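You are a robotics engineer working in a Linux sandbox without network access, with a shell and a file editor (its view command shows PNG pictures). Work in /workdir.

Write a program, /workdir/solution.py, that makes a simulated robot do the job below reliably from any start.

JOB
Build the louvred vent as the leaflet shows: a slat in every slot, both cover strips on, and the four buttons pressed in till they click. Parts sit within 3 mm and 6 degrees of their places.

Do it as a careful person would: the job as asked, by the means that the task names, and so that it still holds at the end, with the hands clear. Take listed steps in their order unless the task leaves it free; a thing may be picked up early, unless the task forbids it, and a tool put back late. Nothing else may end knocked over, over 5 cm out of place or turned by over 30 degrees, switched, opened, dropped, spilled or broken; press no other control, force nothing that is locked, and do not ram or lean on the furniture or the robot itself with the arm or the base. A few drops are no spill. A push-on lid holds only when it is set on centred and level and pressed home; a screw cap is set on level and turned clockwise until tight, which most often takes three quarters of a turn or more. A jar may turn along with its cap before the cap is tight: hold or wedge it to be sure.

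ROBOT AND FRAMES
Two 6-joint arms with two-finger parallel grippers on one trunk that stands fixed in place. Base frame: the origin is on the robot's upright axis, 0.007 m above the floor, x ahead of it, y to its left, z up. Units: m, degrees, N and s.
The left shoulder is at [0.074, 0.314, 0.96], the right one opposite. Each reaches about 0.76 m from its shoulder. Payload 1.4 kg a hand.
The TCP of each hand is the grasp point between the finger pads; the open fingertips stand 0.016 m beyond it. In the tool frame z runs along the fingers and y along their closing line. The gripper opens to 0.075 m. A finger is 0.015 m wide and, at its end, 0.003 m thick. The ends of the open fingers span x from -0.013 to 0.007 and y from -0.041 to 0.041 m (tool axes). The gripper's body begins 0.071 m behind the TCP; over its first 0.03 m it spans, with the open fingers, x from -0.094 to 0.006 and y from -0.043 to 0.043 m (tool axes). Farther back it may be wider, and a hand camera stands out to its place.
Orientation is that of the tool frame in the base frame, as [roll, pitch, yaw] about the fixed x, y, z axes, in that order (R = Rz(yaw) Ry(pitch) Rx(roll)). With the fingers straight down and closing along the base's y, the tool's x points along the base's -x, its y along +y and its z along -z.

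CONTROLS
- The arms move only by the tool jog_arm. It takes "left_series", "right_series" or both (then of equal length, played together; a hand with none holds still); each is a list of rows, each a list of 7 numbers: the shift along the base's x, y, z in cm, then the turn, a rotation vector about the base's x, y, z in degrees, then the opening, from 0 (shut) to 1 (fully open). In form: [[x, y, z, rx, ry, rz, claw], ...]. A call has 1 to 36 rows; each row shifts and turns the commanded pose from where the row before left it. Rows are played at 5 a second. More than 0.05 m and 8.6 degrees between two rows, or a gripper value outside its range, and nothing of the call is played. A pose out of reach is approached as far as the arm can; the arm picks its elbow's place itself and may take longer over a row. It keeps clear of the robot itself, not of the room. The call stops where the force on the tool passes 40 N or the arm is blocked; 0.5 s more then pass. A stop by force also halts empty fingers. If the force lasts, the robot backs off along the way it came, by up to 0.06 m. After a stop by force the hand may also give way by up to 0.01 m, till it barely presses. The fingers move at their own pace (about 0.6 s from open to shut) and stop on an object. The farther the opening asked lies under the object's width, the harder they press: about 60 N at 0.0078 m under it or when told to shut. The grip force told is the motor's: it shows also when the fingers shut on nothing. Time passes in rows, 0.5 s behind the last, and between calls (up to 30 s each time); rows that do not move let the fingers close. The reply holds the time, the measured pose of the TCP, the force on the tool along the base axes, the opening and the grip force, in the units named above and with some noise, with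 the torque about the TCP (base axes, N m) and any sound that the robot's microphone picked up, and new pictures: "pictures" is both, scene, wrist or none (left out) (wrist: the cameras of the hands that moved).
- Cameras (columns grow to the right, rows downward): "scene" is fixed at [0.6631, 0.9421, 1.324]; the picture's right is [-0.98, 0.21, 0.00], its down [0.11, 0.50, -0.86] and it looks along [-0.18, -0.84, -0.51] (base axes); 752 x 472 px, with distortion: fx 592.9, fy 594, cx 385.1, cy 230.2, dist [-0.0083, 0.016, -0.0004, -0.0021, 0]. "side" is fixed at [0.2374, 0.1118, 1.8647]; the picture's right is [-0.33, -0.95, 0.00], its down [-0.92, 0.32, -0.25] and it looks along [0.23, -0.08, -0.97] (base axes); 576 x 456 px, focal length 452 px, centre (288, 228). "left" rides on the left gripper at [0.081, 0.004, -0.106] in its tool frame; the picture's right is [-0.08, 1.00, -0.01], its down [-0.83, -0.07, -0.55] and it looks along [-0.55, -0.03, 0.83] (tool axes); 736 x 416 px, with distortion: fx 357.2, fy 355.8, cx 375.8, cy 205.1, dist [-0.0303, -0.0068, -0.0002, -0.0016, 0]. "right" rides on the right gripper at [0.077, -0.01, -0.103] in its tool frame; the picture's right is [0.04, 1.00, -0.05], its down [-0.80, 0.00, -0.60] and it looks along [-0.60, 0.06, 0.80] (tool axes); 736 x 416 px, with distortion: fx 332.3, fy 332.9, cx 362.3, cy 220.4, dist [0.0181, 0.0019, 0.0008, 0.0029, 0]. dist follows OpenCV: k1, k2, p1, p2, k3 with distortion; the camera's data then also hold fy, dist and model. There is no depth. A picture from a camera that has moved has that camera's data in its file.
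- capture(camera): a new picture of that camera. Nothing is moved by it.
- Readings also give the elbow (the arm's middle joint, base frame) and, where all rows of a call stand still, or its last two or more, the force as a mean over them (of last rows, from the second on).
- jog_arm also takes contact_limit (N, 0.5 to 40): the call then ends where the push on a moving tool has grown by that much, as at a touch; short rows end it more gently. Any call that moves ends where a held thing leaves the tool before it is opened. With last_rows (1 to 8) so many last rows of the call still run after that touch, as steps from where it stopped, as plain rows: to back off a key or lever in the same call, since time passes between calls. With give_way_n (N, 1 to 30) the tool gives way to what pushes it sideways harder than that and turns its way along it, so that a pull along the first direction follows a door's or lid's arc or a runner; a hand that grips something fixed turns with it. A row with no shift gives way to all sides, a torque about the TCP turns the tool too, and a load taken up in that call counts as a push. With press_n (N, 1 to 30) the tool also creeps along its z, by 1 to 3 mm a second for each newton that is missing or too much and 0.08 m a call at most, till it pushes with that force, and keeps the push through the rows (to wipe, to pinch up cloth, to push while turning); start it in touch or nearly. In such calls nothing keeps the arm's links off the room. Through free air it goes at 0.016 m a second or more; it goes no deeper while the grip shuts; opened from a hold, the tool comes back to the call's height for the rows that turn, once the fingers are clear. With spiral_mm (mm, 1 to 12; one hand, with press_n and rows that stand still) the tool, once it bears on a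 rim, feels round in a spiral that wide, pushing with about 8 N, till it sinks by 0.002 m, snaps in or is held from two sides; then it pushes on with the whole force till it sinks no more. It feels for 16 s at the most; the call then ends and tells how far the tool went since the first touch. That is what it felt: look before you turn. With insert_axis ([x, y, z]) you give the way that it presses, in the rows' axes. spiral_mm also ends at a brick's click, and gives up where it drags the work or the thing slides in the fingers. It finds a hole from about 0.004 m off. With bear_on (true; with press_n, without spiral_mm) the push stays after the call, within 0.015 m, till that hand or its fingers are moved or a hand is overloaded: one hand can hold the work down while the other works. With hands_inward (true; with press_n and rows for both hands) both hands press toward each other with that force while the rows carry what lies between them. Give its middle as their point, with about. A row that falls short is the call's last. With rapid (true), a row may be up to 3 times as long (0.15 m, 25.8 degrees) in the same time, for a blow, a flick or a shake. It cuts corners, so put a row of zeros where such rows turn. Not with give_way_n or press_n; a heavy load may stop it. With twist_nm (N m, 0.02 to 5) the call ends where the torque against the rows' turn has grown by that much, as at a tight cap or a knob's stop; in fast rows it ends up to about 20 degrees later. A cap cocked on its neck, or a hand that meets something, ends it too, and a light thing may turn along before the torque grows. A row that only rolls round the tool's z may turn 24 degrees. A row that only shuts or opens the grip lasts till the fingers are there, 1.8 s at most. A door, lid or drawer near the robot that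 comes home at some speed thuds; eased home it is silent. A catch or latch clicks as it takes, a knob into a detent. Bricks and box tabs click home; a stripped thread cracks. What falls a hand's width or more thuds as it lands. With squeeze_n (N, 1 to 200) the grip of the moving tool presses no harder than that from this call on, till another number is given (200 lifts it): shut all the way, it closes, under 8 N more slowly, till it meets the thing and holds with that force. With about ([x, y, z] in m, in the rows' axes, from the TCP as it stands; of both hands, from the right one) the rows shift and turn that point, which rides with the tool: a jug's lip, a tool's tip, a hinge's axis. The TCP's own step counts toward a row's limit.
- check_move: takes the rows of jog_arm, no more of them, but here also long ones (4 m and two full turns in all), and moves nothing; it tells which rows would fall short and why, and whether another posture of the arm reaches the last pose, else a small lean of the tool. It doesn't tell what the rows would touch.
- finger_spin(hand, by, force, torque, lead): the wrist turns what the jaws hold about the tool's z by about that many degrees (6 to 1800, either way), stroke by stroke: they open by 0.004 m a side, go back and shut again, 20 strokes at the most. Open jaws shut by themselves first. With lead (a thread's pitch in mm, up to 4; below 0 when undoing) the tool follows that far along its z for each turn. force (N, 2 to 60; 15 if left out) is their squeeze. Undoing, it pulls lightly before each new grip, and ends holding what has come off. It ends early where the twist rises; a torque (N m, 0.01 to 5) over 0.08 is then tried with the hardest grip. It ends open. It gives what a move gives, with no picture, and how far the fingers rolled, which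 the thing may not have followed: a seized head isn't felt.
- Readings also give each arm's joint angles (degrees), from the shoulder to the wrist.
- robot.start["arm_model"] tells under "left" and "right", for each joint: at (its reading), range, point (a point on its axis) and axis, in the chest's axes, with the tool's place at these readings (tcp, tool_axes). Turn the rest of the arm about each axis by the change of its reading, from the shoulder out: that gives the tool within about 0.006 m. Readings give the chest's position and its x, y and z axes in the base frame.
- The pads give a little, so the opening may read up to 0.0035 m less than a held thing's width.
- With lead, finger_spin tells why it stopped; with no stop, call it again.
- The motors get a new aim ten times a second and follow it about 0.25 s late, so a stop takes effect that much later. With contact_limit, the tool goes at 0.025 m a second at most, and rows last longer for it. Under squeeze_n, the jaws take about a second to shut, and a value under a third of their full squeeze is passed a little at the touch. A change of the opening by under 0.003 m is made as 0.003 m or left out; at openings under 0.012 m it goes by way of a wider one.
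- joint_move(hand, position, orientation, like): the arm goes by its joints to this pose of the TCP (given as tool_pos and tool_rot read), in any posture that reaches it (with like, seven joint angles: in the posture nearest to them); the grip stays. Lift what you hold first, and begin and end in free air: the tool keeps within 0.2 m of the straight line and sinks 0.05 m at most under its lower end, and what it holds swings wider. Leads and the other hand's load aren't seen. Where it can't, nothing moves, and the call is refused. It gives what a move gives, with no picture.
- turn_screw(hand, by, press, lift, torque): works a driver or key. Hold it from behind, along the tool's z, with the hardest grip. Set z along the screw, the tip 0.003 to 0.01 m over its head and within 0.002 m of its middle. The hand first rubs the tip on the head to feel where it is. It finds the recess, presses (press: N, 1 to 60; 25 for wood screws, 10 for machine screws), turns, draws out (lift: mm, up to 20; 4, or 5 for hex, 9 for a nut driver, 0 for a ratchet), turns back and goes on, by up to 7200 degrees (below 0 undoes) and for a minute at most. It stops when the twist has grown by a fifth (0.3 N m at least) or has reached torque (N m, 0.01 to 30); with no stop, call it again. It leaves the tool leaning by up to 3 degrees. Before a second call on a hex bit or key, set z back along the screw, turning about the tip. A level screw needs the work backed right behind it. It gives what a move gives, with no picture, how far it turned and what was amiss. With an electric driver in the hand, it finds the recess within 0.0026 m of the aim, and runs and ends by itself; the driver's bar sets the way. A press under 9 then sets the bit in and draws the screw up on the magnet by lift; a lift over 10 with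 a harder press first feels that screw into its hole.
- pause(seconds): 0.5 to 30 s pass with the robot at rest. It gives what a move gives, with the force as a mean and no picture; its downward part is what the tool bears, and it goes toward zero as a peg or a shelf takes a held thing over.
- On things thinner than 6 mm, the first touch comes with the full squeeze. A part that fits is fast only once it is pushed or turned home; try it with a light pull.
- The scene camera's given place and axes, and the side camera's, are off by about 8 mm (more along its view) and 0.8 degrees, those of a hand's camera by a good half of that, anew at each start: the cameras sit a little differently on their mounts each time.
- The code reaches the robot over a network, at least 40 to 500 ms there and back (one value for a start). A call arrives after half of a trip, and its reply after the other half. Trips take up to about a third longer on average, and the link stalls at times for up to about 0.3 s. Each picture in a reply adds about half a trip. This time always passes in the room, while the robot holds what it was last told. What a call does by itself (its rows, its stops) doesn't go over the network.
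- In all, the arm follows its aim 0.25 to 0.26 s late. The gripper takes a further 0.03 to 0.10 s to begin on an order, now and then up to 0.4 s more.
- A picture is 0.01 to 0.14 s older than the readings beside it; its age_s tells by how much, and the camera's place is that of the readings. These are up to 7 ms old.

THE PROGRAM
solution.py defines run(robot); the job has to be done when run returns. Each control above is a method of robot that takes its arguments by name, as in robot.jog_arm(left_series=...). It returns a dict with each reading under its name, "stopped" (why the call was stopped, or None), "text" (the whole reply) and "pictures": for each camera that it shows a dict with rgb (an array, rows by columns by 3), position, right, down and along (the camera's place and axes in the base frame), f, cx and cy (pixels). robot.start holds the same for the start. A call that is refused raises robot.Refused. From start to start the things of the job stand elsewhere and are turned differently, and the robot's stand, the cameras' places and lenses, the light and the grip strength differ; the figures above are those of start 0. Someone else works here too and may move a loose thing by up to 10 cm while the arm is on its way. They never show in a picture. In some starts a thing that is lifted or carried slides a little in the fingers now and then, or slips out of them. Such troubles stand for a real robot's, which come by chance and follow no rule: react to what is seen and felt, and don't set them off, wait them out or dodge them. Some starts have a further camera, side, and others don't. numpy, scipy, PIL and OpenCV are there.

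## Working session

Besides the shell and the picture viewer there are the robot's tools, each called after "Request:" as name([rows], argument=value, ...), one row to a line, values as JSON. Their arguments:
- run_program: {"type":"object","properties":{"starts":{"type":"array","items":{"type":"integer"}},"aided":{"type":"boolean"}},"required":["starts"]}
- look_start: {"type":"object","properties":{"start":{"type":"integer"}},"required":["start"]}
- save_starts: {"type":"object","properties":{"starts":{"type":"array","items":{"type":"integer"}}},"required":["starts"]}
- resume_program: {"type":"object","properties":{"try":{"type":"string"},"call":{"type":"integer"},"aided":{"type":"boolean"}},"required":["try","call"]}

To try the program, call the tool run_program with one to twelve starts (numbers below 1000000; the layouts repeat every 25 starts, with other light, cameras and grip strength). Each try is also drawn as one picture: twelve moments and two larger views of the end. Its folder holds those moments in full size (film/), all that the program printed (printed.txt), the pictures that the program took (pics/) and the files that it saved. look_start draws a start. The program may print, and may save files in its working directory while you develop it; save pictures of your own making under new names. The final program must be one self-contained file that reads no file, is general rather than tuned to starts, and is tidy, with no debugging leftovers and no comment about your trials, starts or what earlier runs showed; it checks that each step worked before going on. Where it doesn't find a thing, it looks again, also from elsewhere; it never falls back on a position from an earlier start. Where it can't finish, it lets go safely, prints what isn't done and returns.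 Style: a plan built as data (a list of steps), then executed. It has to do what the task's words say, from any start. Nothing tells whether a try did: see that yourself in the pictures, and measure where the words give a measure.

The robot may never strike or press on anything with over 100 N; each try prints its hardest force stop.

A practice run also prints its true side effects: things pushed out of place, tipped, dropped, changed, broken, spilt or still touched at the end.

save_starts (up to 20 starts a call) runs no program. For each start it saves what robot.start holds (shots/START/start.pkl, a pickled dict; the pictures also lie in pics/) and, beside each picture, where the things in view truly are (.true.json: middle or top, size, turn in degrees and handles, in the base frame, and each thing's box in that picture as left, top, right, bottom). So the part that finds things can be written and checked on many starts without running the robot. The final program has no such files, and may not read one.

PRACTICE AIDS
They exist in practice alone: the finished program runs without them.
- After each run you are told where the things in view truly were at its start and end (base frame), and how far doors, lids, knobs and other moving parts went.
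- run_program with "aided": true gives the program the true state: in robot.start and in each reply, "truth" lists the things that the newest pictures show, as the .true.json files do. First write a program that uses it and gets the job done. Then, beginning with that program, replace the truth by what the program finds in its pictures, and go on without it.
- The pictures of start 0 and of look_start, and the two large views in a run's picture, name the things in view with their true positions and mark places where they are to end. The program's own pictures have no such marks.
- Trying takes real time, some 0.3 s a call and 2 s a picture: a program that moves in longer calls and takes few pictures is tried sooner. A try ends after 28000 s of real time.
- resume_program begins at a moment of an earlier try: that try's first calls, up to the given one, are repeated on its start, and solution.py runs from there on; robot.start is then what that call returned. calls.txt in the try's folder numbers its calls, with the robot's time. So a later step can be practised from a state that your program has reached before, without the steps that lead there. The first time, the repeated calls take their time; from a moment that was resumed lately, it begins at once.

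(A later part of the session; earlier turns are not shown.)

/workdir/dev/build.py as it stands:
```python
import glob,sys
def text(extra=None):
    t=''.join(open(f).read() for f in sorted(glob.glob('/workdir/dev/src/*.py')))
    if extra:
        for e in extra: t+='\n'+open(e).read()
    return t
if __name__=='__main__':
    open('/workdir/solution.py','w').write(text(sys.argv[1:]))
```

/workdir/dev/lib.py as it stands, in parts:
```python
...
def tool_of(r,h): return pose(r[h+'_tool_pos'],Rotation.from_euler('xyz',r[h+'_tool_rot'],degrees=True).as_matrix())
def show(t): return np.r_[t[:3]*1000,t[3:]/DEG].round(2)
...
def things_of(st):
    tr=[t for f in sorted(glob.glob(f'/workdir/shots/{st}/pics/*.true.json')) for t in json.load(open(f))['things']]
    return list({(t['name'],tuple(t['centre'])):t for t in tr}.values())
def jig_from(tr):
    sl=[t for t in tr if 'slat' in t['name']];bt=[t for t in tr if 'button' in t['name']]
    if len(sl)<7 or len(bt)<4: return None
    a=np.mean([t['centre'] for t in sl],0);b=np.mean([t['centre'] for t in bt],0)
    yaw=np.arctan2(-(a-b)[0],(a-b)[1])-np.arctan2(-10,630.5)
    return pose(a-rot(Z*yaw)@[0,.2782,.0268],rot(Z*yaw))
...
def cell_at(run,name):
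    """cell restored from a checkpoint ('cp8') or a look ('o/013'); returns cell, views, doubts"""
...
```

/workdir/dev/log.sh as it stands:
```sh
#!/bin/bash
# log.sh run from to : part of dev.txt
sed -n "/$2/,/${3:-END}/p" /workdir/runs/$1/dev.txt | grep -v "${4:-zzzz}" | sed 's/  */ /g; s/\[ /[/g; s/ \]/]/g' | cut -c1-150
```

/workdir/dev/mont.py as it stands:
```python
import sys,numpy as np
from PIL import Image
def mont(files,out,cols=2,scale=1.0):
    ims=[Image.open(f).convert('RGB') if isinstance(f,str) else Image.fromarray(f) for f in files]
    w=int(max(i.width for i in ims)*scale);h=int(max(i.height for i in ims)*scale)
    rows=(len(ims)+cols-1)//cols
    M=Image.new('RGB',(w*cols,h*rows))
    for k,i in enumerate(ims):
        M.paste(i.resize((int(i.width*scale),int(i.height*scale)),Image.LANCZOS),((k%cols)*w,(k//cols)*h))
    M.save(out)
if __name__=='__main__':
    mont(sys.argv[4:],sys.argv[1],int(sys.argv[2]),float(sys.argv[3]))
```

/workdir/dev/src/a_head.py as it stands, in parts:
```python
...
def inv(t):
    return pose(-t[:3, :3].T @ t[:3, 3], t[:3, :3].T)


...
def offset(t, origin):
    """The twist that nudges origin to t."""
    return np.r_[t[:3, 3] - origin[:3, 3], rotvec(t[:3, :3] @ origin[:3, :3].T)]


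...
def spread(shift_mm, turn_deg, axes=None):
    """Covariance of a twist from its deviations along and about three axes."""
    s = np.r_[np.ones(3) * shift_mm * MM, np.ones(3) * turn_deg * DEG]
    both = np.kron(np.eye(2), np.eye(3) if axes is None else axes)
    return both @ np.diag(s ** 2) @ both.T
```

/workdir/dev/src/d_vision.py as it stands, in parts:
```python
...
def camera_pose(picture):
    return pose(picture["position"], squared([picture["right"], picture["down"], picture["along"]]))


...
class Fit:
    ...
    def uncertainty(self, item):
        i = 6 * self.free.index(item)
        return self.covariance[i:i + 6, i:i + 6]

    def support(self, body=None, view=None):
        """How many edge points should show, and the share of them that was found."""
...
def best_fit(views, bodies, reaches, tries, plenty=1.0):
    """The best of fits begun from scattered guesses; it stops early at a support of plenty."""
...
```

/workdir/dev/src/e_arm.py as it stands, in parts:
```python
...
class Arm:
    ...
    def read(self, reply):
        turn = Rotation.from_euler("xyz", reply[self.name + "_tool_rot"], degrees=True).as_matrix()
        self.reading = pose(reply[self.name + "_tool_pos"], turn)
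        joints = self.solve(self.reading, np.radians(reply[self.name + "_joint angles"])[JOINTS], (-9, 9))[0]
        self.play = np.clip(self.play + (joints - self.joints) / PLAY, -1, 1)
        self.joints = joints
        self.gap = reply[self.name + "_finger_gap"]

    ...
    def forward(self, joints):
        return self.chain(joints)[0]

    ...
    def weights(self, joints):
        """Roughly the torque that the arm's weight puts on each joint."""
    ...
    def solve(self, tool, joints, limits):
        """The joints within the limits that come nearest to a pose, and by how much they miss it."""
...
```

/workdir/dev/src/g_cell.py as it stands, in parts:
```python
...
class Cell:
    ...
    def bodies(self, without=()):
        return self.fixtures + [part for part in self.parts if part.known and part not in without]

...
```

View /workdir/start0/pics/000_scene.png

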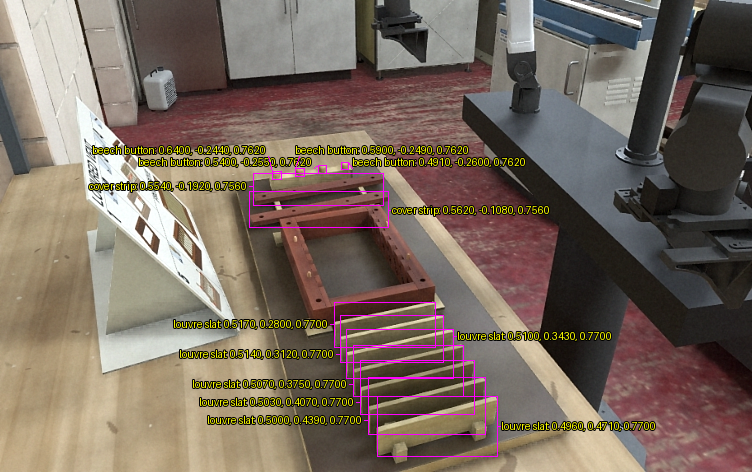

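```bash
cd /workdir && ls runs/015_start1 runs/015_start1/film; cat dev/dry.py dev/x_fine.py; ls dev
```

```text
runs/015_start1:
calls.txt
ck1.pkl
ck10.pkl
ck11.pkl
ck12.pkl
ck13.pkl
ck14.pkl
ck15.pkl
ck2.pkl
ck3.pkl
ck4.pkl
ck5.pkl
ck6.pkl
ck7.pkl
ck8.pkl
ck9.pkl
cp0.pkl
cp1.pkl
cp10.pkl
cp2.pkl
cp3.pkl
cp4.pkl
cp5.pkl
cp6.pkl
cp7.pkl
cp8.pkl
cp9.pkl
cp_end.pkl
dev.txt
film
film.png
leads.pkl
o
pics
printed.txt
solution.py
start.pkl

runs/015_start1/film:
00_0s.png
01_26s.png
02_68s.png
03_98s.png
04_128s.png
05_168s.png
06_240s.png
07_302s.png
08_380s.png
09_478s.png
10_657s.png
11_760s.png
# kinematic dry run: python3 dev/dry.py first last
exec(open('/workdir/dev/lib.py').read())
class Bot(FakeRobot): pass
_mounts={}
class Dry(Cell):
    def __init__(s,st,seed=0,verbose=False):
        S=pickle.load(open(f'/workdir/shots/{st}/start.pkl','rb'));s.rng=rng=np.random.default_rng(seed*100+st)
        Hand.find_mount=lambda self,picture:inv(self.reading)@camera_pose(picture)
        Cell.__init__(s,Bot(S));tr=things_of(st);J=jig_from(tr);s.verbose=verbose
        s.calibration.jig=pose(rng.normal(0,.006,3))@J;s.calibration.sightings=[(h,) for h in s.hands]
        for h in s.hands: h.errors[0]+=rng.normal(0,1,6)*np.array([1,1,1,2.5,2,4])*DEG;h.adrift=False
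        s.truth={}
        for p,t in zip(s.parts[7:9],[t for t in tr if 'strip' in t['name']]):
            s.truth[p]=inv(J)@pose(t['centre'],rot(Z*(t['yaw']-90)*DEG));s.truth[p][2,3]=.0127
        s.time=0;s.worst=(1,'');s.notes=[]
    def send(s,hand,rows):
        t=hand.forward(hand.told if hasattr(hand,'told') else hand.joints);q=hand.joints;by=sys._getframe(1).f_code.co_name
        s.time+=len(rows)*.2+.8
        for r in rows:
            assert np.linalg.norm(r[:3])<5 and np.linalg.norm(r[3:6])<8.6 and 0<=r[6]<=1,r
        if by=='travel':
            obst=s.obstacles(hand)
            for i,r in enumerate(rows):
                t=nudge(t,np.array(r[:6])*np.repeat([.01,DEG],3));q=hand.solve(t,q,(-9,9))[0]
                if i%2==0:
                    c=clearance(s.moving(hand,s.calibration.tool(hand,q)),obst)
                    if c<s.worst[0]: s.worst=(c,s.where+' '+sys._getframe(2).f_code.co_name)
        hand.told=hand.aim;hand.joints=getattr(s,'goal',None) if by=='lead' else hand.aim.copy()
        hand.reading=hand.forward(hand.joints)
        if not hand.part: hand.gap=hand.claw*FULL_GAP
        else: hand.part.place=s.tool(hand)@hand.grip
    def lead(s,hand,*stages,**k):
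        q=hand.joints
        for g in stages:
            g=g[0] if isinstance(g,tuple) else g;q,miss=s.calibration.joints_for(hand,g,.5*DEG,q)
            if miss>5e-4: s.notes.append('%s %s miss %.1f'%(s.where,sys._getframe(1).f_code.co_name,miss*1000))
        s.goal=q;Cell.lead(s,hand,*stages,**k)
        if isinstance(stages[-1],tuple) and stages[-1][1][2]<-7: s.clicks+=1
    def anchor(s,hand): pass
    def grip(s,hand,part):
        grip=inv(s.tool(hand))@part.place;hand.gap=hand.width=part.kind.size[np.abs(grip[1,:3]).argmax()];hand.claw=0.
        hand.part,hand.grip=part,between_pads(nudge(grip,s.rng.normal(0,1,6)*[.0015,0,.0015,0,.02,0]));return True
    def look(s,hand): return type('V',(),{})()
    def sight(s,hands,part,doubt): return True
def recognise(cell,part,views): part.place=cell.truth[part];part.known=True
def dry_run(cell,plan=None):
    def wrap(st):
        def f(cell,*a): cell.where=st.name;return st.action(cell,*a)
        return st._replace(action=f)
    return carry_out(cell,[wrap(x) for x in plan or PLAN])
_lay=laying
def laying(cell,hand,strip,grasp,seat,margin):
    r=_lay(cell,hand,strip,grasp,seat,margin)
    if r and hand.part and seat[0,3]>0: cell.tilt=(hand.name[0],r[0],round(grasp[1,3]*1000),round(np.degrees(np.arcsin(grasp[1,2]))))
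    return r
if __name__=='__main__':
    for st in range(int(sys.argv[1]),int(sys.argv[2])+1):
        t0=time.time();c=Dry(st,int(sys.argv[3]) if len(sys.argv)>3 else 0);left=dry_run(c)
        print(st,'LEFT' if left else 'ok',[x.name for x in left][:1],'sim %.0f cpu %.0f'%(c.time,time.time()-t0),'worst %.0f %s'%(c.worst[0]*1000,c.worst[1]),getattr(c,'tilt',None),c.notes[:3],flush=True)
def fine(cell):
    h=cell.right;rng=np.random.default_rng(1);L=[]
    def rec(tag,r): L.append(dict(tag=tag,aim=h.aim.copy(),q=h.joints.copy(),F=np.r_[r['right_ft_force'],r['right_torque']],raw=r['right_joint angles'],t=r['time_s'],post=post,text=r['text']))
    def jog(tag,rows): rec(tag,cell.take_in(cell.robot.jog_arm(pictures='none',right_series=rows)))
    def jm(tag,aim):
        tool=h.forward(aim)
        r=cell.take_in(cell.robot.joint_move(hand=h.name,position=tool[:3,3].tolist(),like=np.degrees(np.insert(aim,2,0)).tolist(),orientation=Rotation.from_matrix(tool[:3,:3]).as_euler("xyz",degrees=True).tolist()))
        h.aim=aim;rec(tag,r)
    for post,g in enumerate(np.radians([[22,62,35,55,70,-50]])):
        cell.send(h,h.rows_to(g,.8)+h.still());jm('jm0',g)
        d=np.radians([1,1,-1,1,1,1])
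        for i in range(30):
            jog('ramp',h.rows_to(h.aim+.06*d,.15)+h.still(1))
            v=cell.view(h);v.covariance=spread(3,1);best_fit([v],cell.bodies(),(12,6,3,3),1);L[-1]['seen']=v.place;L[-1]['told']=cell.calibration.expect(h)[0]
        for k,size in ((2,.004),(2,.014),(2,-.04),(5,.004),(5,.014),(5,.04),(5,-.06)):
            for i in range(4): jog('round%d %g'%(k,size),[[size*(j==k) for j in range(6)]+[1.]]*36)
    pickle.dump(L,open('fine.pkl','wb'))
PLAN=PLAN[:2]+[Step('fine',fine,None)]
base0.py
build.py
cfg.txt
dry.py
ed.py
geo.py
geo1.pkl
hook.py
kin.py
lib.py
log.sh
mont.py
plot.py
src
x_button.py
x_fine.py
```

```bash
cd /workdir && echo "dict()" > dev/cfg.txt && dev/log.sh 015_start3 "STEP 0" "STEP 4" lead | head -70; python3 dev/mont.py /tmp/m.png 2 1 runs/015_start3/o/00[1-4]l.jpg
```

```text
[0 0s] STEP 0 find the jig ck 1
[7 14s] look 1 left 1577 0.69 [-16.17 -7.94 2.63 -0.13 0.76 -1.55]
[9 18s] look 2 left 920 0.74 [-0.5 2.66 -1.68 0.45 -0.76 0.1]
[11 21s] look 3 left 1055 0.69 [-3.74 -0.2 -2.53 -0.69 -0.47 0.]
[13 26s] look 4 left 1421 0.35 [-1.43 0.25 -1.28 0.13 0.12 0.59]
[15 29s] look 5 left 1354 0.37 [2.35 -0.86 -1.19 0.44 -0.27 0.11]
[20 42s] look 6 right 1439 0.69 [-2.01 5.59 -3.15 0.57 0.38 0.24]
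[22 46s] look 7 right 894 0.69 [-2.85 -1.07 -1.18 0.1 0.03 -0.02]
[24 48s] look 8 right 810 0.68 [-4.04 -0.38 -0.26 -0.05 0.1 0.13]
[26 53s] look 9 right 779 0.67 [1.64 1.61 0.73 0.61 -0.39 -0.12]
[28 56s] look 10 right 965 0.66 [-1.48 0.64 0.18 0.3 -0.03 0.13]
[28 56s] STEP 1 find the strips ck 2
[30 59s] look 11 right 948 0.68 [0.46 -0.49 0.22 -0.05 0.02 -0.06]
[32 63s] look 12 right 838 0.68 [0.95 -0.79 -0.73 -0.04 -0.07 -0.]
[34 68s] look 13 right 834 0.67 [0.67 0. 0.01 0.19 -0.16 -0.04]
[34 68s] STEP 2 slat 1 ck 3
[36 75s] look 14 left 1468 0.34 [-0.16 0.99 0.14 0.17 -0.17 -0.28]
[36 75s] slat [(98, 0.45)] moved [0.33 -2.66 0.89 -0.01 -0.18 -0.27] sd [1.39 0.2 1.12]
[37 75s] look 15 left 1462 0.43 [1.59 2.32 -0.42 0.69 -0.14 0.39]
[37 75s] slat [(118, 0.7)] moved [-1.56 -1.96 1.39 8.9 0.64 0.32] sd [3.79 0.24 2.02]
[39 82s] grip left True 6.5
[45 102s] look 16 left 929 0.41 [-0.06 2.3 0.28 0.4 -0.71 -0.18]
[45 102s] look 16 right 711 0.58 [-6.47 -3.01 2.23 0.05 0.49 0.64]
[45 102s] slat [(106, 0.5), (85, 0.67)] moved [2.36 1.79 -5.7 0.85 -1. 0.14] sd [1.27 1.05 0.26]
[45 102s] TRUTH slat [-38. -32. 183.] yaw 35.0 tilt 89 off 8
[49 111s] grip right True 6.0
[55 125s] look 17 left 706 0.7 [-3.23 -4.54 -1.23 -0.1 0.12 -1.24]
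[55 125s] look 17 right 1120 0.69 [-1.34 0.2 -0.07 -0.12 0.13 -0.09]
[55 125s] slat [(87, 0.73), (57, 0.74)] moved [-5.04 0.01 2.41 0.26 -13.39 -0.1] sd [0.42 0.33 0.31]
[55 125s] TROUBLE Setback('the slat has slid in the fingers')
[55 125s] STEP 2 slat 1 ck 4
[60 139s] look 18 left 741 0.41 [0.96 1.81 0.59 0.43 -0.96 -0.09]
[60 139s] look 18 right 809 0.56 [-1.38 -0.5 0.2 0.1 0.28 0.11]
[60 139s] slat [(88, 0.78), (57, 0.8)] moved [-0.26 -0.04 1.88 1.13 1.79 -0.03] sd [1.39 1.17 0.26]
[62 143s] grip left True 5.7
[70 162s] look 19 left 872 0.41 [0.12 2.82 -0.04 0.9 -0.18 -0.28]
[70 162s] look 19 right 719 0.59 [-0.44 -0.64 0.03 0.12 0.01 0.13]
[70 162s] slat [(61, 0.65), (83, 0.69)] moved [-0.53 -0.22 1.58 0.99 1.34 0.61] sd [1.53 0.99 0.25]
[72 168s] grip right True 6.0
[78 182s] look 20 left 700 0.72 [-2.43 -3.3 -0.96 -0.02 -0.01 -1.01]
[78 182s] look 20 right 1131 0.67 [-0.69 -0. 0.02 -0.13 0.05 -0.11]
[78 182s] slat [(104, 0.81), (65, 0.71)] moved [-0.1 -0.18 0.7 0.35 0.14 -0.24] sd [0.29 0.34 0.31]
[86 199s] look 21 left 798 0.72 [-3.28 -1.08 -0.65 0.24 0.26 -0.85]
[86 199s] look 21 right 1039 0.68 [-0.33 -0.25 0.69 -0.03 -0.08 -0.06]
[86 199s] slat [(37, 0.52), (89, 0.62)] moved [-0.01 0.04 -1.2 -0.32 -0.98 0.01] sd [0.49 0.27 0.35]
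[86 199s] TROUBLE Setback('the slat is not home')
[86 199s] STEP 2 slat 1 ck 5
[89 208s] look 22 right 1094 0.64 [-1. 0.47 0.22 -0. -0.13 0.01]
[96 220s] look 23 right 1035 0.65 [-0.75 0.36 -0.3 -0. -0.09 0.05]
[96 220s] slat [(59, 0.59)] moved [0.01 -0.02 -0.28 -0.5 -0.02 -0.01] sd [0.49 0.62 0.91]
[96 220s] STEP 3 slat 2 ck 6
[98 224s] look 24 left 1449 0.35 [1.98 -0.94 -1.19 0.08 -0.2 0.22]
[98 224s] slat [(101, 0.43)] moved [0.36 -2.57 0.44 -1.03 -0.19 -0.35] sd [1.39 0.21 1.11]
[99 224s] look 25 left 1412 0.43 [2.57 4.37 -4.54 0.32 -0.75 0.53]
[99 224s] slat [(111, 0.73)] moved [0.75 -5.37 -3.06 -3.12 -0.81 -0.07] sd [3.86 0.32 2.09]
[103 232s] grip left True 6.0
[109 250s] look 26 left 937 0.41 [2.6 0.28 -0.02 0.94 -0.21 0.21]
[109 250s] look 26 right 766 0.56 [-0.41 0.09 0. 0.08 -0.02 0.06]
[109 250s] slat [(75, 0.6), (82, 0.66)] moved [3.29 1.45 -2.86 -0.65 1.33 0.69] sd [1.26 0.78 0.23]
[109 250s] TRUTH slat [-40. -20. 182.] yaw 28.0 tilt 89 off 12
[111 255s] grip right True 5.7
[117 269s] look 27 left 649 0.73 [2.23 1.86 -0.48 0.44 -0.67 0.46]
[117 269s] look 27 right 1246 0.67 [-0.11 -0.07 -0.58 -0.12 -0.01 -0.04]
[117 269s] slat [(45, 0.69), (56, 0.78)] moved [-5.86 -0.42 -5.87 -0. -6.06 -0.15] sd [0.43 0.48 0.5]
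[126 294s] look 28 left 837 0.75 [1.87 1.6 -0.51 0.22 -0.6 0.32]
[126 294s] look 28 right 1288 0.68 [-0.69 -0.24 -0.83 -0.02 -0.07 0.01]
[126 294s] slat [(61, 0.8), (89, 0.56)] moved [0.05 0.16 0.52 -0.08 0.1 0.02] sd [0.48 0.19 0.25]
[126 294s] STEP 4 slat 3 ck 7
```

View /tmp/m.png

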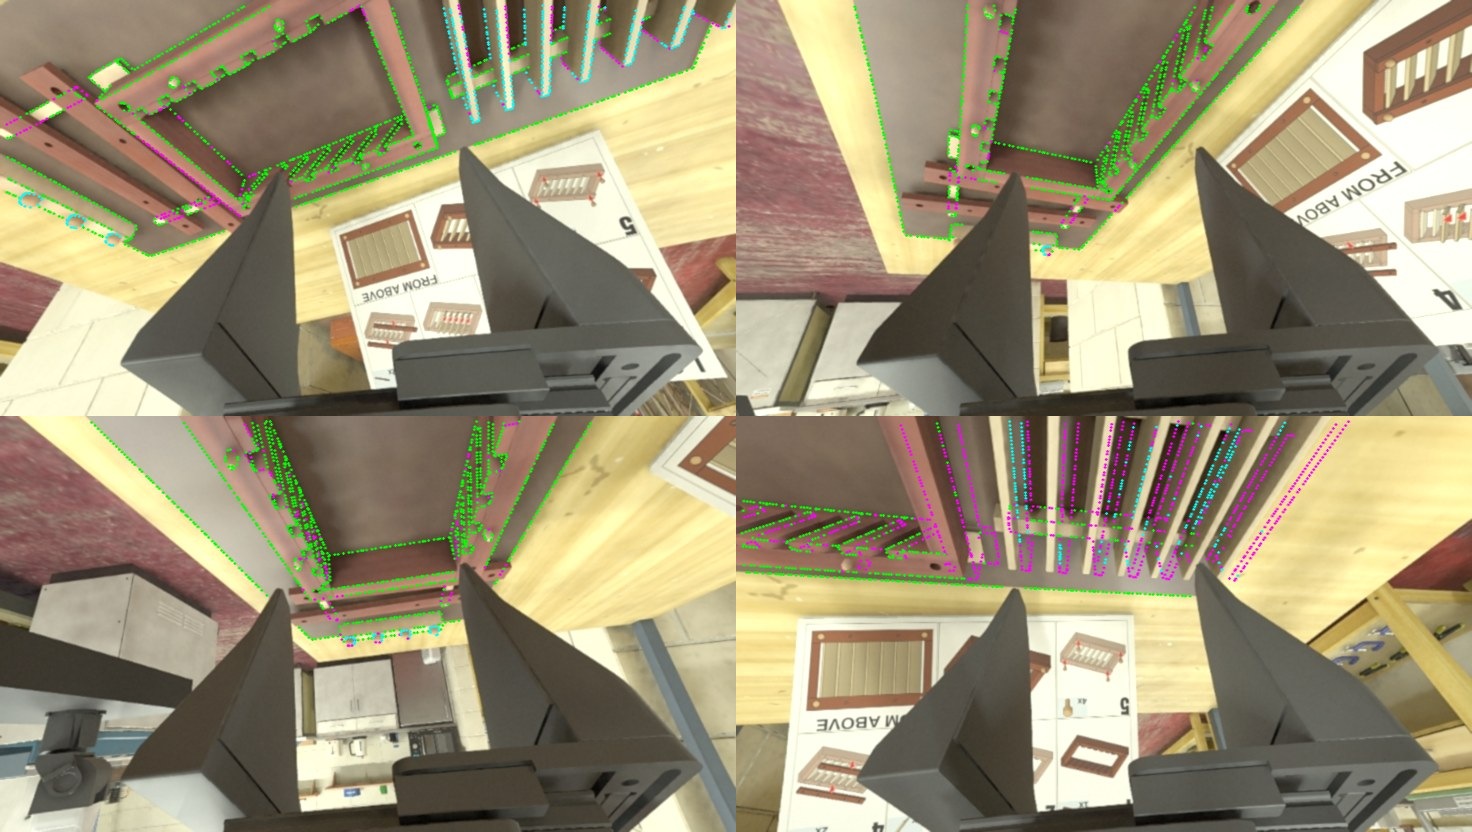

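```bash
cd /workdir && cat > /tmp/wide.py <<'E'
exec(open('/workdir/dev/lib.py').read())
run=sys.argv[1];out=[]
for f in sorted(glob.glob(f'/workdir/runs/{run}/o/*.pkl'))[:int(sys.argv[2])]:
    n=os.path.basename(f)[:-4];cell,views,d=cell_at(run,'o/'+n)
    for v in views:
        p0=v.place;h=v.hand;bodies=cell.bodies(list(d))
        v.covariance=spread(6,1.5)
        fit=best_fit([v],bodies,(28,12,6,3,3),6,plenty=.62);c,s=fit.support()
        out.append(dict(n=n,h=h.name,q=h.joints,play=h.play.copy(),seen=v.place,cov=fit.uncertainty(v),s=s,c=c,part=h.part is not None,told=p0))
pickle.dump(out,open(f'/tmp/wide_{run}.pkl','wb'))
for o in out:
    if o['h']=='left': print(o['n'],o['h'][0],o['c'],round(o['s'],2),show(offset(o['seen'],o['told'])),np.degrees(o['q']).round())
E
(python3 /tmp/wide.py 015_start0 45 > /tmp/w0.txt &) ; time python3 /tmp/wide.py 015_start3 45
```

```text
001 l 1577 0.69 [-17.14  -8.06   2.09  -0.13   0.58  -1.54] [17. 45. 37. 80. 92.  5.]
002 l 917 0.74 [-0.86  2.88 -2.08  0.4  -0.86  0.08] [ 19.  42.  53.  62.  80. -35.]
003 l 1053 0.69 [-4.3  -0.11 -2.87 -0.76 -0.57  0.06] [ 16.  52.  46.  64.  63. -68.]
004 l 1385 0.69 [-3.68  9.23 -0.93  0.52 -0.1   0.93] [ 3. 34. 71. 56. 98. 22.]
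005 l 1337 0.65 [ 0.31  5.22 -1.18  0.95 -0.48  0.73] [ 16.  22.  96.  28. 103.  17.]
014 l 1389 0.64 [-0.81  8.6   0.6   0.58 -0.25  0.03] [ 9. 35. 88. 29. 96. 12.]
015 l 1390 0.64 [-0.8   8.59  0.61  0.58 -0.24  0.03] [ 9. 35. 88. 29. 96. 12.]
016 l 834 0.64 [-3.95  8.27 -0.9   1.07 -1.28  0.68] [ 14.  41. 121. -78.  42.  87.]
017 l 803 0.58 [-4.83 -6.1  -1.69  0.03 -0.22 -1.3 ] [ 27.  48.  35.  66.  73. -36.]
018 l 665 0.67 [-1.89  9.22 -0.11  0.99 -1.6   0.22] [  9.  42. 119. -77.  36.  88.]
019 l 817 0.65 [-1.63 11.1  -1.86  1.28 -0.73  0.01] [ 14.  42. 117. -76.  42.  87.]
020 l 785 0.58 [-4.17 -4.77 -1.4   0.1  -0.36 -1.03] [ 27.  48.  35.  65.  73. -36.]
021 l 825 0.67 [-5.22 -1.6  -0.88  0.3  -0.04 -0.8 ] [ 27.  48.  36.  65.  73. -36.]
024 l 1346 0.66 [ 1.33  8.19 -0.03  0.49 -0.15  0.45] [ 5. 33. 91. 27. 95.  7.]
025 l 1346 0.65 [ 1.32  8.18 -0.03  0.49 -0.15  0.45] [ 5. 33. 91. 27. 95.  7.]
026 l 825 0.64 [-2.33 11.85 -0.12  0.92 -0.85 -0.18] [ 13.  42. 120. -79.  42.  88.]
027 l 834 0.6 [ 3.13  3.59 -2.17  0.14 -0.69  0.29] [ 23.  40.  50.  60.  71. -39.]
028 l 855 0.7 [ 2.64  3.11 -1.91 -0.04 -0.64  0.15] [ 23.  40.  49.  60.  71. -39.]
029 l 1246 0.68 [-0.24  8.77  2.31  0.22 -0.23  0.62] [ 2. 32. 92. 27. 93.  4.]
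030 l 940 0.36 [ 1.31 -0.84  1.92 -0.84  0.3  -3.61] [ 14.  41. 121. -78.  43.  87.]
031 l 781 0.62 [ 3.84  3.44 -2.48 -0.21 -0.5   0.16] [ 20.  36.  56.  59.  70. -43.]
032 l 812 0.71 [ 3.48  3.73 -2.5  -0.31 -0.39  0.1 ] [ 20.  36.  56.  59.  70. -43.]
033 l 1159 0.66 [-0.86  6.71  2.64 -0.04 -0.16  0.28] [-3. 32. 93. 26. 91.  0.]
034 l 899 0.36 [  2.04 -39.85   6.01  -0.02   0.98  -2.15] [ 15.  41. 120. -77.  42.  88.]
035 l 709 0.64 [ 4.13  4.35 -0.87 -0.42 -0.67  0.33] [ 17.  32.  60.  60.  69. -46.]
036 l 711 0.71 [ 4.11  4.68 -1.35 -0.45 -0.5   0.27] [ 17.  32.  60.  60.  69. -46.]
037 l 981 0.67 [-0.82  4.63  2.28 -0.12 -0.05  0.06] [-7. 32. 93. 27. 89. -4.]
038 l 921 0.66 [-0.41 11.19  1.91  1.55 -0.18 -0.32] [ 14.  41. 121. -78.  42.  87.]
039 l 693 0.65 [ 3.52  4.02 -1.77 -0.46 -0.52  0.56] [ 13.  30.  64.  61.  67. -50.]
040 l 705 0.71 [ 3.91  4.54 -2.01 -0.45 -0.4   0.25] [ 13.  30.  64.  61.  67. -50.]
041 l 878 0.71 [-1.03  1.76  3.2  -0.17 -0.11  0.11] [-11.  32.  93.  28.  88.  -8.]
042 l 919 0.67 [-0.29  9.4   2.02  1.25 -0.08 -0.12] [ 14.  41. 122. -77.  41.  87.]
043 l 651 0.66 [ 2.5   2.39 -2.51 -0.44 -0.3   0.33] [  9.  27.  68.  61.  66. -54.]
044 l 656 0.7 [ 1.98  2.64 -2.26 -0.42 -0.18  0.32] [  9.  28.  68.  61.  66. -54.]
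045 l 651 0.73 [-0.57 -0.11  1.76 -0.29 -0.19  0.03] [-15.  34.  90.  29.  87. -12.]
real	0m26.130s
user	0m25.633s
sys	0m0.210s
```

```bash
cd /workdir && (python3 /tmp/wide.py 015_start1 70 > /tmp/w1.txt; python3 /tmp/wide.py 015_start0 70 > /tmp/w0.txt) & (cd /workdir; python3 /tmp/wide.py 015_start4 70 > /tmp/w4.txt;  python3 /tmp/wide.py 015_start3 70 > /tmp/w3.txt); wait; cd /workdir; cat > /tmp/ik.py <<'E'
exec(open('/workdir/dev/lib.py').read())
run=sys.argv[1];cell,_,_=cell_at(run,'cp_end');O=[o for o in pickle.load(open(f'/tmp/wide_{run}.pkl','rb')) if o['s']>.55]
J=jig_from(things_of(int(run.split('start')[1])));J2=jig_from(cell.robot.start['truth'])
if J2 is not None: J=J2
print(show(offset(cell.calibration.jig,J)))
h=getattr(cell,sys.argv[2])
print(show(offset(h.mount,inv(tool_of(cell.robot.start,h.name))@camera_pose(cell.robot.start['pictures'][h.name]))))
for o in O:
    if o['h']!=h.name: continue
    q,_=h.solve(J@o['seen']@inv(h.mount),o['q'],(-9,9))
    print(o['n'],np.degrees(o['q']).round(),np.degrees(q-o['q']).round(2),o['play'].round(1),h.weights(o['q']).round(1))
E
python3 /tmp/ik.py 015_start3 left
```

```text
[-3.41 14.63 -5.75  0.16  0.71  1.59]
[-4.07 -1.46  5.08  0.07  0.08 -0.01]
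001 [17. 45. 37. 80. 92.  5.] [  0.54   7.83 -13.43  12.35  -1.25   0.58] [-1.  1. -1.  1.  1. -1.] [ 0.  13.   6.2  0.6 -0.   0. ]
002 [ 19.  42.  53.  62.  80. -35.] [-0.44  6.27 -9.69 10.18 -0.99  0.37] [ 1. -1.  1. -1. -1. -1.] [ 0.  13.   6.7  0.8  0.1  0. ]
003 [ 16.  52.  46.  64.  63. -68.] [ 0.56  5.86 -9.79 10.83 -0.94  0.6 ] [-1.  1. -1.  1. -1. -1.] [ 0.  14.1  6.6  0.6  0.2  0. ]
004 [ 3. 34. 71. 56. 98. 22.] [-0.58  6.13 -8.93  8.93 -1.3   0.81] [-1. -1.  1. -1.  1.  1.] [ 0.  11.9  6.7  0.6 -0.1 -0. ]
005 [ 16.  22.  96.  28. 103.  17.] [-1.47  4.93 -6.05  7.26 -1.48  0.17] [ 1. -1.  1. -1.  1. -1.] [ 0.  10.4  6.8  1.  -0.1  0. ]
014 [ 9. 35. 88. 29. 96. 12.] [-1.15  5.23 -7.86  8.73 -1.3   0.42] [ 1.  1. -1. -1.  1.  1.] [ 0.  12.   6.6  0.9 -0.  -0. ]
015 [ 9. 35. 88. 29. 96. 12.] [-1.15  5.24 -7.87  8.74 -1.3   0.42] [ 1.  1. -1. -1.  1.  1.] [ 0.  12.   6.6  0.9 -0.  -0. ]
016 [ 14.  41. 121. -78.  42.  87.] [-1.67  3.45 -6.39  9.48 -2.32  0.42] [ 1.  1.  1. -1. -1.  1.] [ 0.  10.8  4.5  1.3 -0.  -0. ]
017 [ 27.  48.  35.  66.  73. -36.] [  0.32   7.1  -12.05  12.07  -1.31   0.22] [ 1.  1. -1.  1.  1. -1.] [ 0.  13.6  6.6  0.9  0.1  0. ]
018 [  9.  42. 119. -77.  36.  88.] [-1.39  3.54 -6.78  9.84 -2.1   0.55] [ 1.  1. -1.  1.  1.  1.] [ 0.  10.9  4.5  1.3 -0.  -0. ]
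019 [ 14.  42. 117. -76.  42.  87.] [-1.64  3.52 -6.52  9.63 -2.2   0.42] [ 0.9  1.   1.  -1.  -1.   1. ] [ 0.  11.1  4.7  1.3 -0.  -0. ]
020 [ 27.  48.  35.  65.  73. -36.] [  0.29   6.74 -11.35  11.62  -1.23   0.27] [ 1.  1. -1.  1.  1. -1.] [ 0.  13.6  6.6  0.9  0.1  0. ]
021 [ 27.  48.  36.  65.  73. -36.] [ 0.26  5.58 -8.89 10.28 -1.19  0.29] [ 0.8 -0.   0.3 -0.4  0.4 -0.7] [ 0.  13.6  6.6  0.9  0.1  0. ]
024 [ 5. 33. 91. 27. 95.  7.] [-0.91  5.26 -7.89  8.82 -1.26  0.59] [ 1.  1. -1. -1.  1.  1.] [ 0.  11.7  6.5  0.9 -0.   0. ]
025 [ 5. 33. 91. 27. 95.  7.] [-0.91  5.26 -7.88  8.82 -1.26  0.59] [ 1.  1. -1. -1.  1.  1.] [ 0.  11.7  6.5  0.9 -0.   0. ]
026 [ 13.  42. 120. -79.  42.  88.] [-1.43  3.48 -6.14  9.11 -2.16  0.44] [ 0.8  0.6  1.  -0.8 -1.   0.4] [ 0.  10.8  4.5  1.3 -0.  -0. ]
027 [ 23.  40.  50.  60.  71. -39.] [-0.71  5.75 -8.67  9.76 -1.17  0.11] [ 1.  1. -1.  1.  1. -1.] [ 0.  12.8  6.8  0.9  0.1  0. ]
028 [ 23.  40.  49.  60.  71. -39.] [-0.75  5.68 -8.63  9.69 -1.2   0.12] [ 0.9  1.  -1.   1.   0.9 -1. ] [ 0.  12.8  6.8  0.9  0.1  0. ]
029 [ 2. 32. 92. 27. 93.  4.] [-0.52  5.24 -7.73  8.75 -1.26  0.74] [-1. -1.  1. -1.  1.  1.] [ 0.  11.6  6.5  0.9 -0.   0. ]
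031 [ 20.  36.  56.  59.  70. -43.] [-0.99  5.96 -8.74  9.45 -1.13  0.1 ] [ 1.  1. -1.  1.  1. -1.] [ 0.  12.4  6.8  0.8  0.1  0. ]
032 [ 20.  36.  56.  59.  70. -43.] [-1.04  5.9  -8.6   9.38 -1.19  0.05] [ 0.9  0.9 -0.9  1.   1.  -1. ] [ 0.  12.4  6.8  0.8  0.1  0. ]
033 [-3. 32. 93. 26. 91.  0.] [-0.31  5.33 -7.83  8.8  -1.32  0.94] [-1. -1.  1. -1.  1.  1.] [ 0.  11.5  6.5  0.9 -0.   0. ]
035 [ 17.  32.  60.  60.  69. -46.] [-1.19  6.01 -8.58  9.08 -1.06  0.16] [ 1. -1. -1.  1.  1. -1.] [ 0.  11.8  6.8  0.8  0.2  0. ]
036 [ 17.  32.  60.  60.  69. -46.] [-1.28  6.05 -8.64  9.15 -1.13  0.08] [ 1. -1. -1.  1.  1. -1.] [ 0.  11.8  6.8  0.8  0.2  0. ]
037 [-7. 32. 93. 27. 89. -4.] [-0.08  5.46 -7.92  8.79 -1.25  1.13] [-1. -1.  1. -1.  1.  1.] [ 0.  11.5  6.5  0.9  0.   0. ]
038 [ 14.  41. 121. -78.  42.  87.] [-1.73  3.62 -6.64  9.6  -2.42  0.48] [ 1.   1.   1.  -1.  -0.9  1. ] [ 0.  10.7  4.5  1.3 -0.  -0. ]
039 [ 13.  30.  64.  61.  67. -50.] [-1.19  5.96 -8.35  8.68 -0.91  0.46] [ 1. -1. -1.  1.  1. -1.] [ 0.  11.5  6.8  0.8  0.2  0. ]
040 [ 13.  30.  64.  61.  67. -50.] [-1.29  6.08 -8.54  8.85 -1.03  0.28] [ 1.  -1.  -0.8  0.7  1.  -0.2] [ 0.  11.5  6.8  0.8  0.2  0. ]
041 [-11.  32.  93.  28.  88.  -8.] [ 0.19  5.27 -7.89  8.9  -1.11  1.46] [-1.  1.  1. -1.  1.  1.] [ 0.  11.6  6.5  0.8  0.   0. ]
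042 [ 14.  41. 122. -77.  41.  87.] [-1.64  3.71 -6.57  9.31 -2.32  0.56] [ 1.  1.  1. -1. -1.  1.] [ 0.  10.6  4.5  1.3 -0.  -0. ]
043 [  9.  27.  68.  61.  66. -54.] [-0.99  5.9  -8.03  8.42 -0.87  0.55] [ 1. -1. -1.  1.  1. -1.] [ 0.  11.1  6.7  0.7  0.2  0. ]
044 [  9.  28.  68.  61.  66. -54.] [-0.99  5.88 -8.05  8.46 -0.89  0.56] [ 0.8 -0.9 -0.7  0.7  0.9 -1. ] [ 0.  11.1  6.7  0.7  0.2  0. ]
045 [-15.  34.  90.  29.  87. -12.] [ 0.3   5.29 -7.81  8.66 -1.26  1.59] [-1.  1.  1. -1.  1.  1.] [ 0.  11.8  6.5  0.8  0.   0. ]
046 [ 14.  41. 121. -78.  42.  88.] [-1.56  3.75 -6.69  9.52 -2.22  0.36] [ 1.  1.  1. -1. -1.  1.] [ 0.  10.7  4.5  1.3 -0.  -0. ]
047 [  5.  27.  69.  62.  65. -58.] [-0.62  5.73 -7.76  8.12 -0.74  0.92] [ 1. -1. -1.  1.  1. -1.] [ 0.  11.   6.7  0.7  0.2  0. ]
048 [  5.  27.  69.  62.  65. -58.] [-0.5   5.72 -7.81  8.19 -0.75  0.91] [ 0.2 -0.4 -1.   1.   0.9 -0.9] [ 0.  11.   6.7  0.7  0.2  0. ]
050 [16. 27. 90. 18. 88. -5.] [-1.3   4.87 -6.56  7.92 -1.28  0.27] [ 1.  1. -1. -1.  1.  1.] [ 0.  11.4  7.1  1.2  0.   0. ]
051 [16. 27. 89. 18. 88. -5.] [-1.33  5.25 -7.    8.14 -1.41  0.13] [ 1.  1. -1. -1.  1.  1.] [ 0.  11.5  7.1  1.2  0.   0. ]
052 [16. 27. 89. 18. 88. -5.] [-1.3   5.27 -7.08  8.17 -1.39  0.2 ] [ 1.   0.9 -0.4 -1.   1.   0.8] [ 0.  11.5  7.1  1.2  0.   0. ]
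053 [16. 27. 89. 18. 88. -5.] [-1.3   5.27 -7.09  8.18 -1.39  0.2 ] [ 1.   0.9 -0.4 -1.   1.   0.8] [ 0.  11.5  7.1  1.2  0.   0. ]
```

```bash
cd /workdir && cat > /tmp/ik.py <<'E'
exec(open('/workdir/dev/lib.py').read())
run=sys.argv[1];cell,_,_=cell_at(run,'cp_end');O=[o for o in pickle.load(open(f'/tmp/wide_{run}.pkl','rb')) if o['s']>.55]
J=jig_from(things_of(int(run.split('start')[1])))
h=getattr(cell,sys.argv[2]);last=None
for o in O:
    if o['h']!=h.name or (last is not None and np.abs(last-o['q']).max()<.05): continue
    last=o['q'];T=J@o['seen']@inv(h.mount);R=h.forward(o['q'])
    print(o['n'],np.degrees(o['q']).round(),show(offset(T,R)).round(1),show(offset(inv(R)@T,np.eye(4))).round(1),o['play'][0].round(1))
E
python3 /tmp/ik.py 015_start3 left | head -22; python3 /tmp/ik.py 015_start3 right | head -16
```

```text
001 [17. 45. 37. 80. 92.  5.] [-17.1  -3.4  -6.6   0.7   6.8  -0.3] [17.3 -6.9  1.5  0.7  6.8  0.1] -1.0
002 [ 19.  42.  53.  62.  80. -35.] [-10.    4.2 -11.6   1.2   6.8   0.4] [13.  -6.9  6.   4.4  4.9 -2. ] 1.0
003 [ 16.  52.  46.  64.  63. -68.] [-17.8  -3.2  -9.7   1.    7.2  -0.3] [  2.2 -19.1   7.3   6.3   1.5  -3.3] -1.0
004 [ 3. 34. 71. 56. 98. 22.] [-3.3  0.5 -7.7 -1.2  6.1  1. ] [ 5.5  1.6  6.2 -1.2  6.1 -0.6] -1.0
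005 [ 16.  22.  96.  28. 103.  17.] [ -0.7   8.  -14.4   0.3   6.2   0.9] [ 8.5  7.7 11.8 -1.1  6.2 -0.1] 1.0
014 [ 9. 35. 88. 29. 96. 12.] [ -1.6   5.9 -10.6  -0.4   6.2   1. ] [ 6.2  6.   8.7 -0.5  6.2 -0.8] 1.0
016 [ 14.  41. 121. -78.  42.  87.] [ 23.2   5.9 -20.6   1.4   6.7  -0.7] [-20.4  23.9   4.   -4.3   0.9  -5.3] 1.0
017 [ 27.  48.  35.  66.  73. -36.] [-18.7   1.8 -15.    2.2   7.   -0.7] [ 15.2 -17.7   5.7   5.2   4.7  -2.1] 1.0
018 [  9.  42. 119. -77.  36.  88.] [ 23.2   6.3 -18.6   0.8   7.   -0.7] [-21.   21.6   3.9  -3.8   0.8  -5.9] 1.0
019 [ 14.  42. 117. -76.  42.  87.] [ 23.5   6.3 -21.    1.4   6.8  -0.6] [-20.7  24.2   4.1  -4.4   0.8  -5.4] 0.9
020 [ 27.  48.  35.  65.  73. -36.] [-18.1   2.  -15.    2.2   6.9  -0.6] [ 15.2 -17.1   5.6   5.    4.7  -2.2] 1.0
024 [ 5. 33. 91. 27. 95.  7.] [ -1.8   3.6 -10.3  -0.9   6.2   0.9] [ 6.3  3.6  8.3  0.   6.3 -0.9] 1.0
026 [ 13.  42. 120. -79.  42.  88.] [ 21.8   4.6 -21.3   1.3   6.6  -0.8] [-18.5  24.3   4.5  -4.2   0.9  -5.3] 0.8
027 [ 23.  40.  50.  60.  71. -39.] [ -9.3   7.2 -14.5   1.7   6.8   0.3] [16.5 -7.   5.4  4.6  4.3 -3. ] 1.0
029 [ 2. 32. 92. 27. 93.  4.] [ -2.3   0.1 -10.7  -1.3   6.3   0.6] [ 7.2  0.2  8.2  0.5  6.3 -0.9] -1.0
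031 [ 20.  36.  56.  59.  70. -43.] [ -5.9   7.9 -13.4   1.3   6.7   0.6] [15.2 -3.6  5.6  4.6  3.9 -3.3] 1.0
033 [-3. 32. 93. 26. 91.  0.] [ -1.7  -2.1 -10.5  -1.9   6.2   0.6] [ 6.6 -2.2  8.3  1.1  6.3 -1.2] -1.0
035 [ 17.  32.  60.  60.  69. -46.] [ -3.6   8.4 -12.6   0.8   6.6   0.9] [14.6 -1.2  5.3  4.4  3.5 -3.6] 1.0
037 [-7. 32. 93. 27. 89. -4.] [ -1.2  -4.  -11.   -2.4   6.1   0.6] [ 6.5 -4.2  8.8  1.6  6.2 -1.3] -1.0
038 [ 14.  41. 121. -78.  42.  87.] [ 24.1   6.2 -21.1   1.4   6.8  -0.7] [-21.4  24.2   4.4  -4.3   0.9  -5.4] 1.0
039 [ 13.  30.  64.  61.  67. -50.] [ -2.8   7.8 -11.4   0.4   6.5   1.2] [13.2 -0.6  5.   4.4  3.1 -3.9] 1.0
041 [-11.  32.  93.  28.  88.  -8.] [-1.2 -6.2 -9.6 -2.8  5.9  0.7] [ 5.7 -6.4  7.6  2.   6.1 -1.6] -1.0
006 [25. 44. 49. 67. 90.  2.] [-2.4  1.8  4.3  0.9 -1.8 -3.2] [-0.1  2.6 -4.5  1.  -2.   3. ] 1.0
007 [ 24.  50.  48.  58.  68. -39.] [-4.2  0.7  3.9  0.6 -0.6 -2.8] [-1.2  4.2 -3.8  1.8 -0.9  2.2] -1.0
008 [ 23.  53.  55.  45.  57. -46.] [-4.9  0.6  4.   0.4 -0.1 -2.6] [-2.2  5.  -3.3  1.7 -0.4  1.9] -1.0
009 [ 15.  40.  67.  50. 100.  20.] [-1.7  3.7  5.2  1.  -2.3 -2.9] [-0.3  3.4 -5.6  0.1 -2.1  3.1] -1.0
010 [23. 43. 66. 43. 98. 13.] [-2.6  1.6  5.3  1.5 -2.  -3. ] [-0.5  1.8 -5.8  0.4 -2.1  3.3] 1.0
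011 [13. 33. 75. 50. 92.  5.] [-2.5  2.7  5.1  0.7 -2.  -3. ] [ 0.   2.9 -5.5  0.7 -2.   2.9] -1.0
012 [  4.  53.  41.  75.  71. -56.] [-3.5 -0.7  4.1 -0.1 -1.2 -2.9] [ 0.6  2.9 -4.5  2.  -0.5  2.2] -1.0
013 [14. 41. 64. 56. 96. 15.] [-1.4  0.8  4.7  0.8 -2.1 -3.2] [-0.3  0.7 -4.9  0.2 -2.   3.3] 1.0
016 [  9.  53.  97. -60.  25.  88.] [-8.  -3.7  6.4  0.9  1.  -0.8] [ 6.5  6.6 -5.8 -0.6 -0.8  1.2] 1.0
017 [10. 58. 59. 38. 54. 19.] [-3.8  0.4  4.5  0.1 -0.1 -2.7] [ 2.6  3.6 -3.9  0.6 -1.8  1.9] -0.8
019 [  9.  54.  95. -58.  24.  88.] [-8.  -3.9  6.6  0.8  1.  -0.7] [ 6.5  6.7 -5.9 -0.5 -0.7  1.1] 1.0
020 [10. 58. 58. 38. 54. 19.] [-3.7  0.2  4.5  0.  -0.2 -2.7] [ 2.5  3.4 -4.   0.6 -1.8  1.9] -0.9
021 [10. 53. 64. 33. 55. 21.] [-3.8  0.   5.2  0.2 -0.2 -2.6] [ 2.2  3.8 -4.8  0.5 -1.8  1.8] -1.0
022 [23. 65. 39. 43. 89. -3.] [-4.2  0.2  5.1  1.5 -1.5 -3.1] [ 0.4  2.  -6.3  1.1 -2.   3. ] 1.0
023 [23. 66. 36. 45. 89. -3.] [-4.9  1.2  4.3  1.5 -1.5 -3. ] [ 0.9  3.2 -5.8  1.1 -2.   2.9] 0.4
027 [14. 58. 59. 35. 56. 23.] [-3.3  0.6  3.9  0.2 -0.2 -2.6] [ 2.3  3.3 -3.2  0.4 -1.9  1.8] -1.0
```

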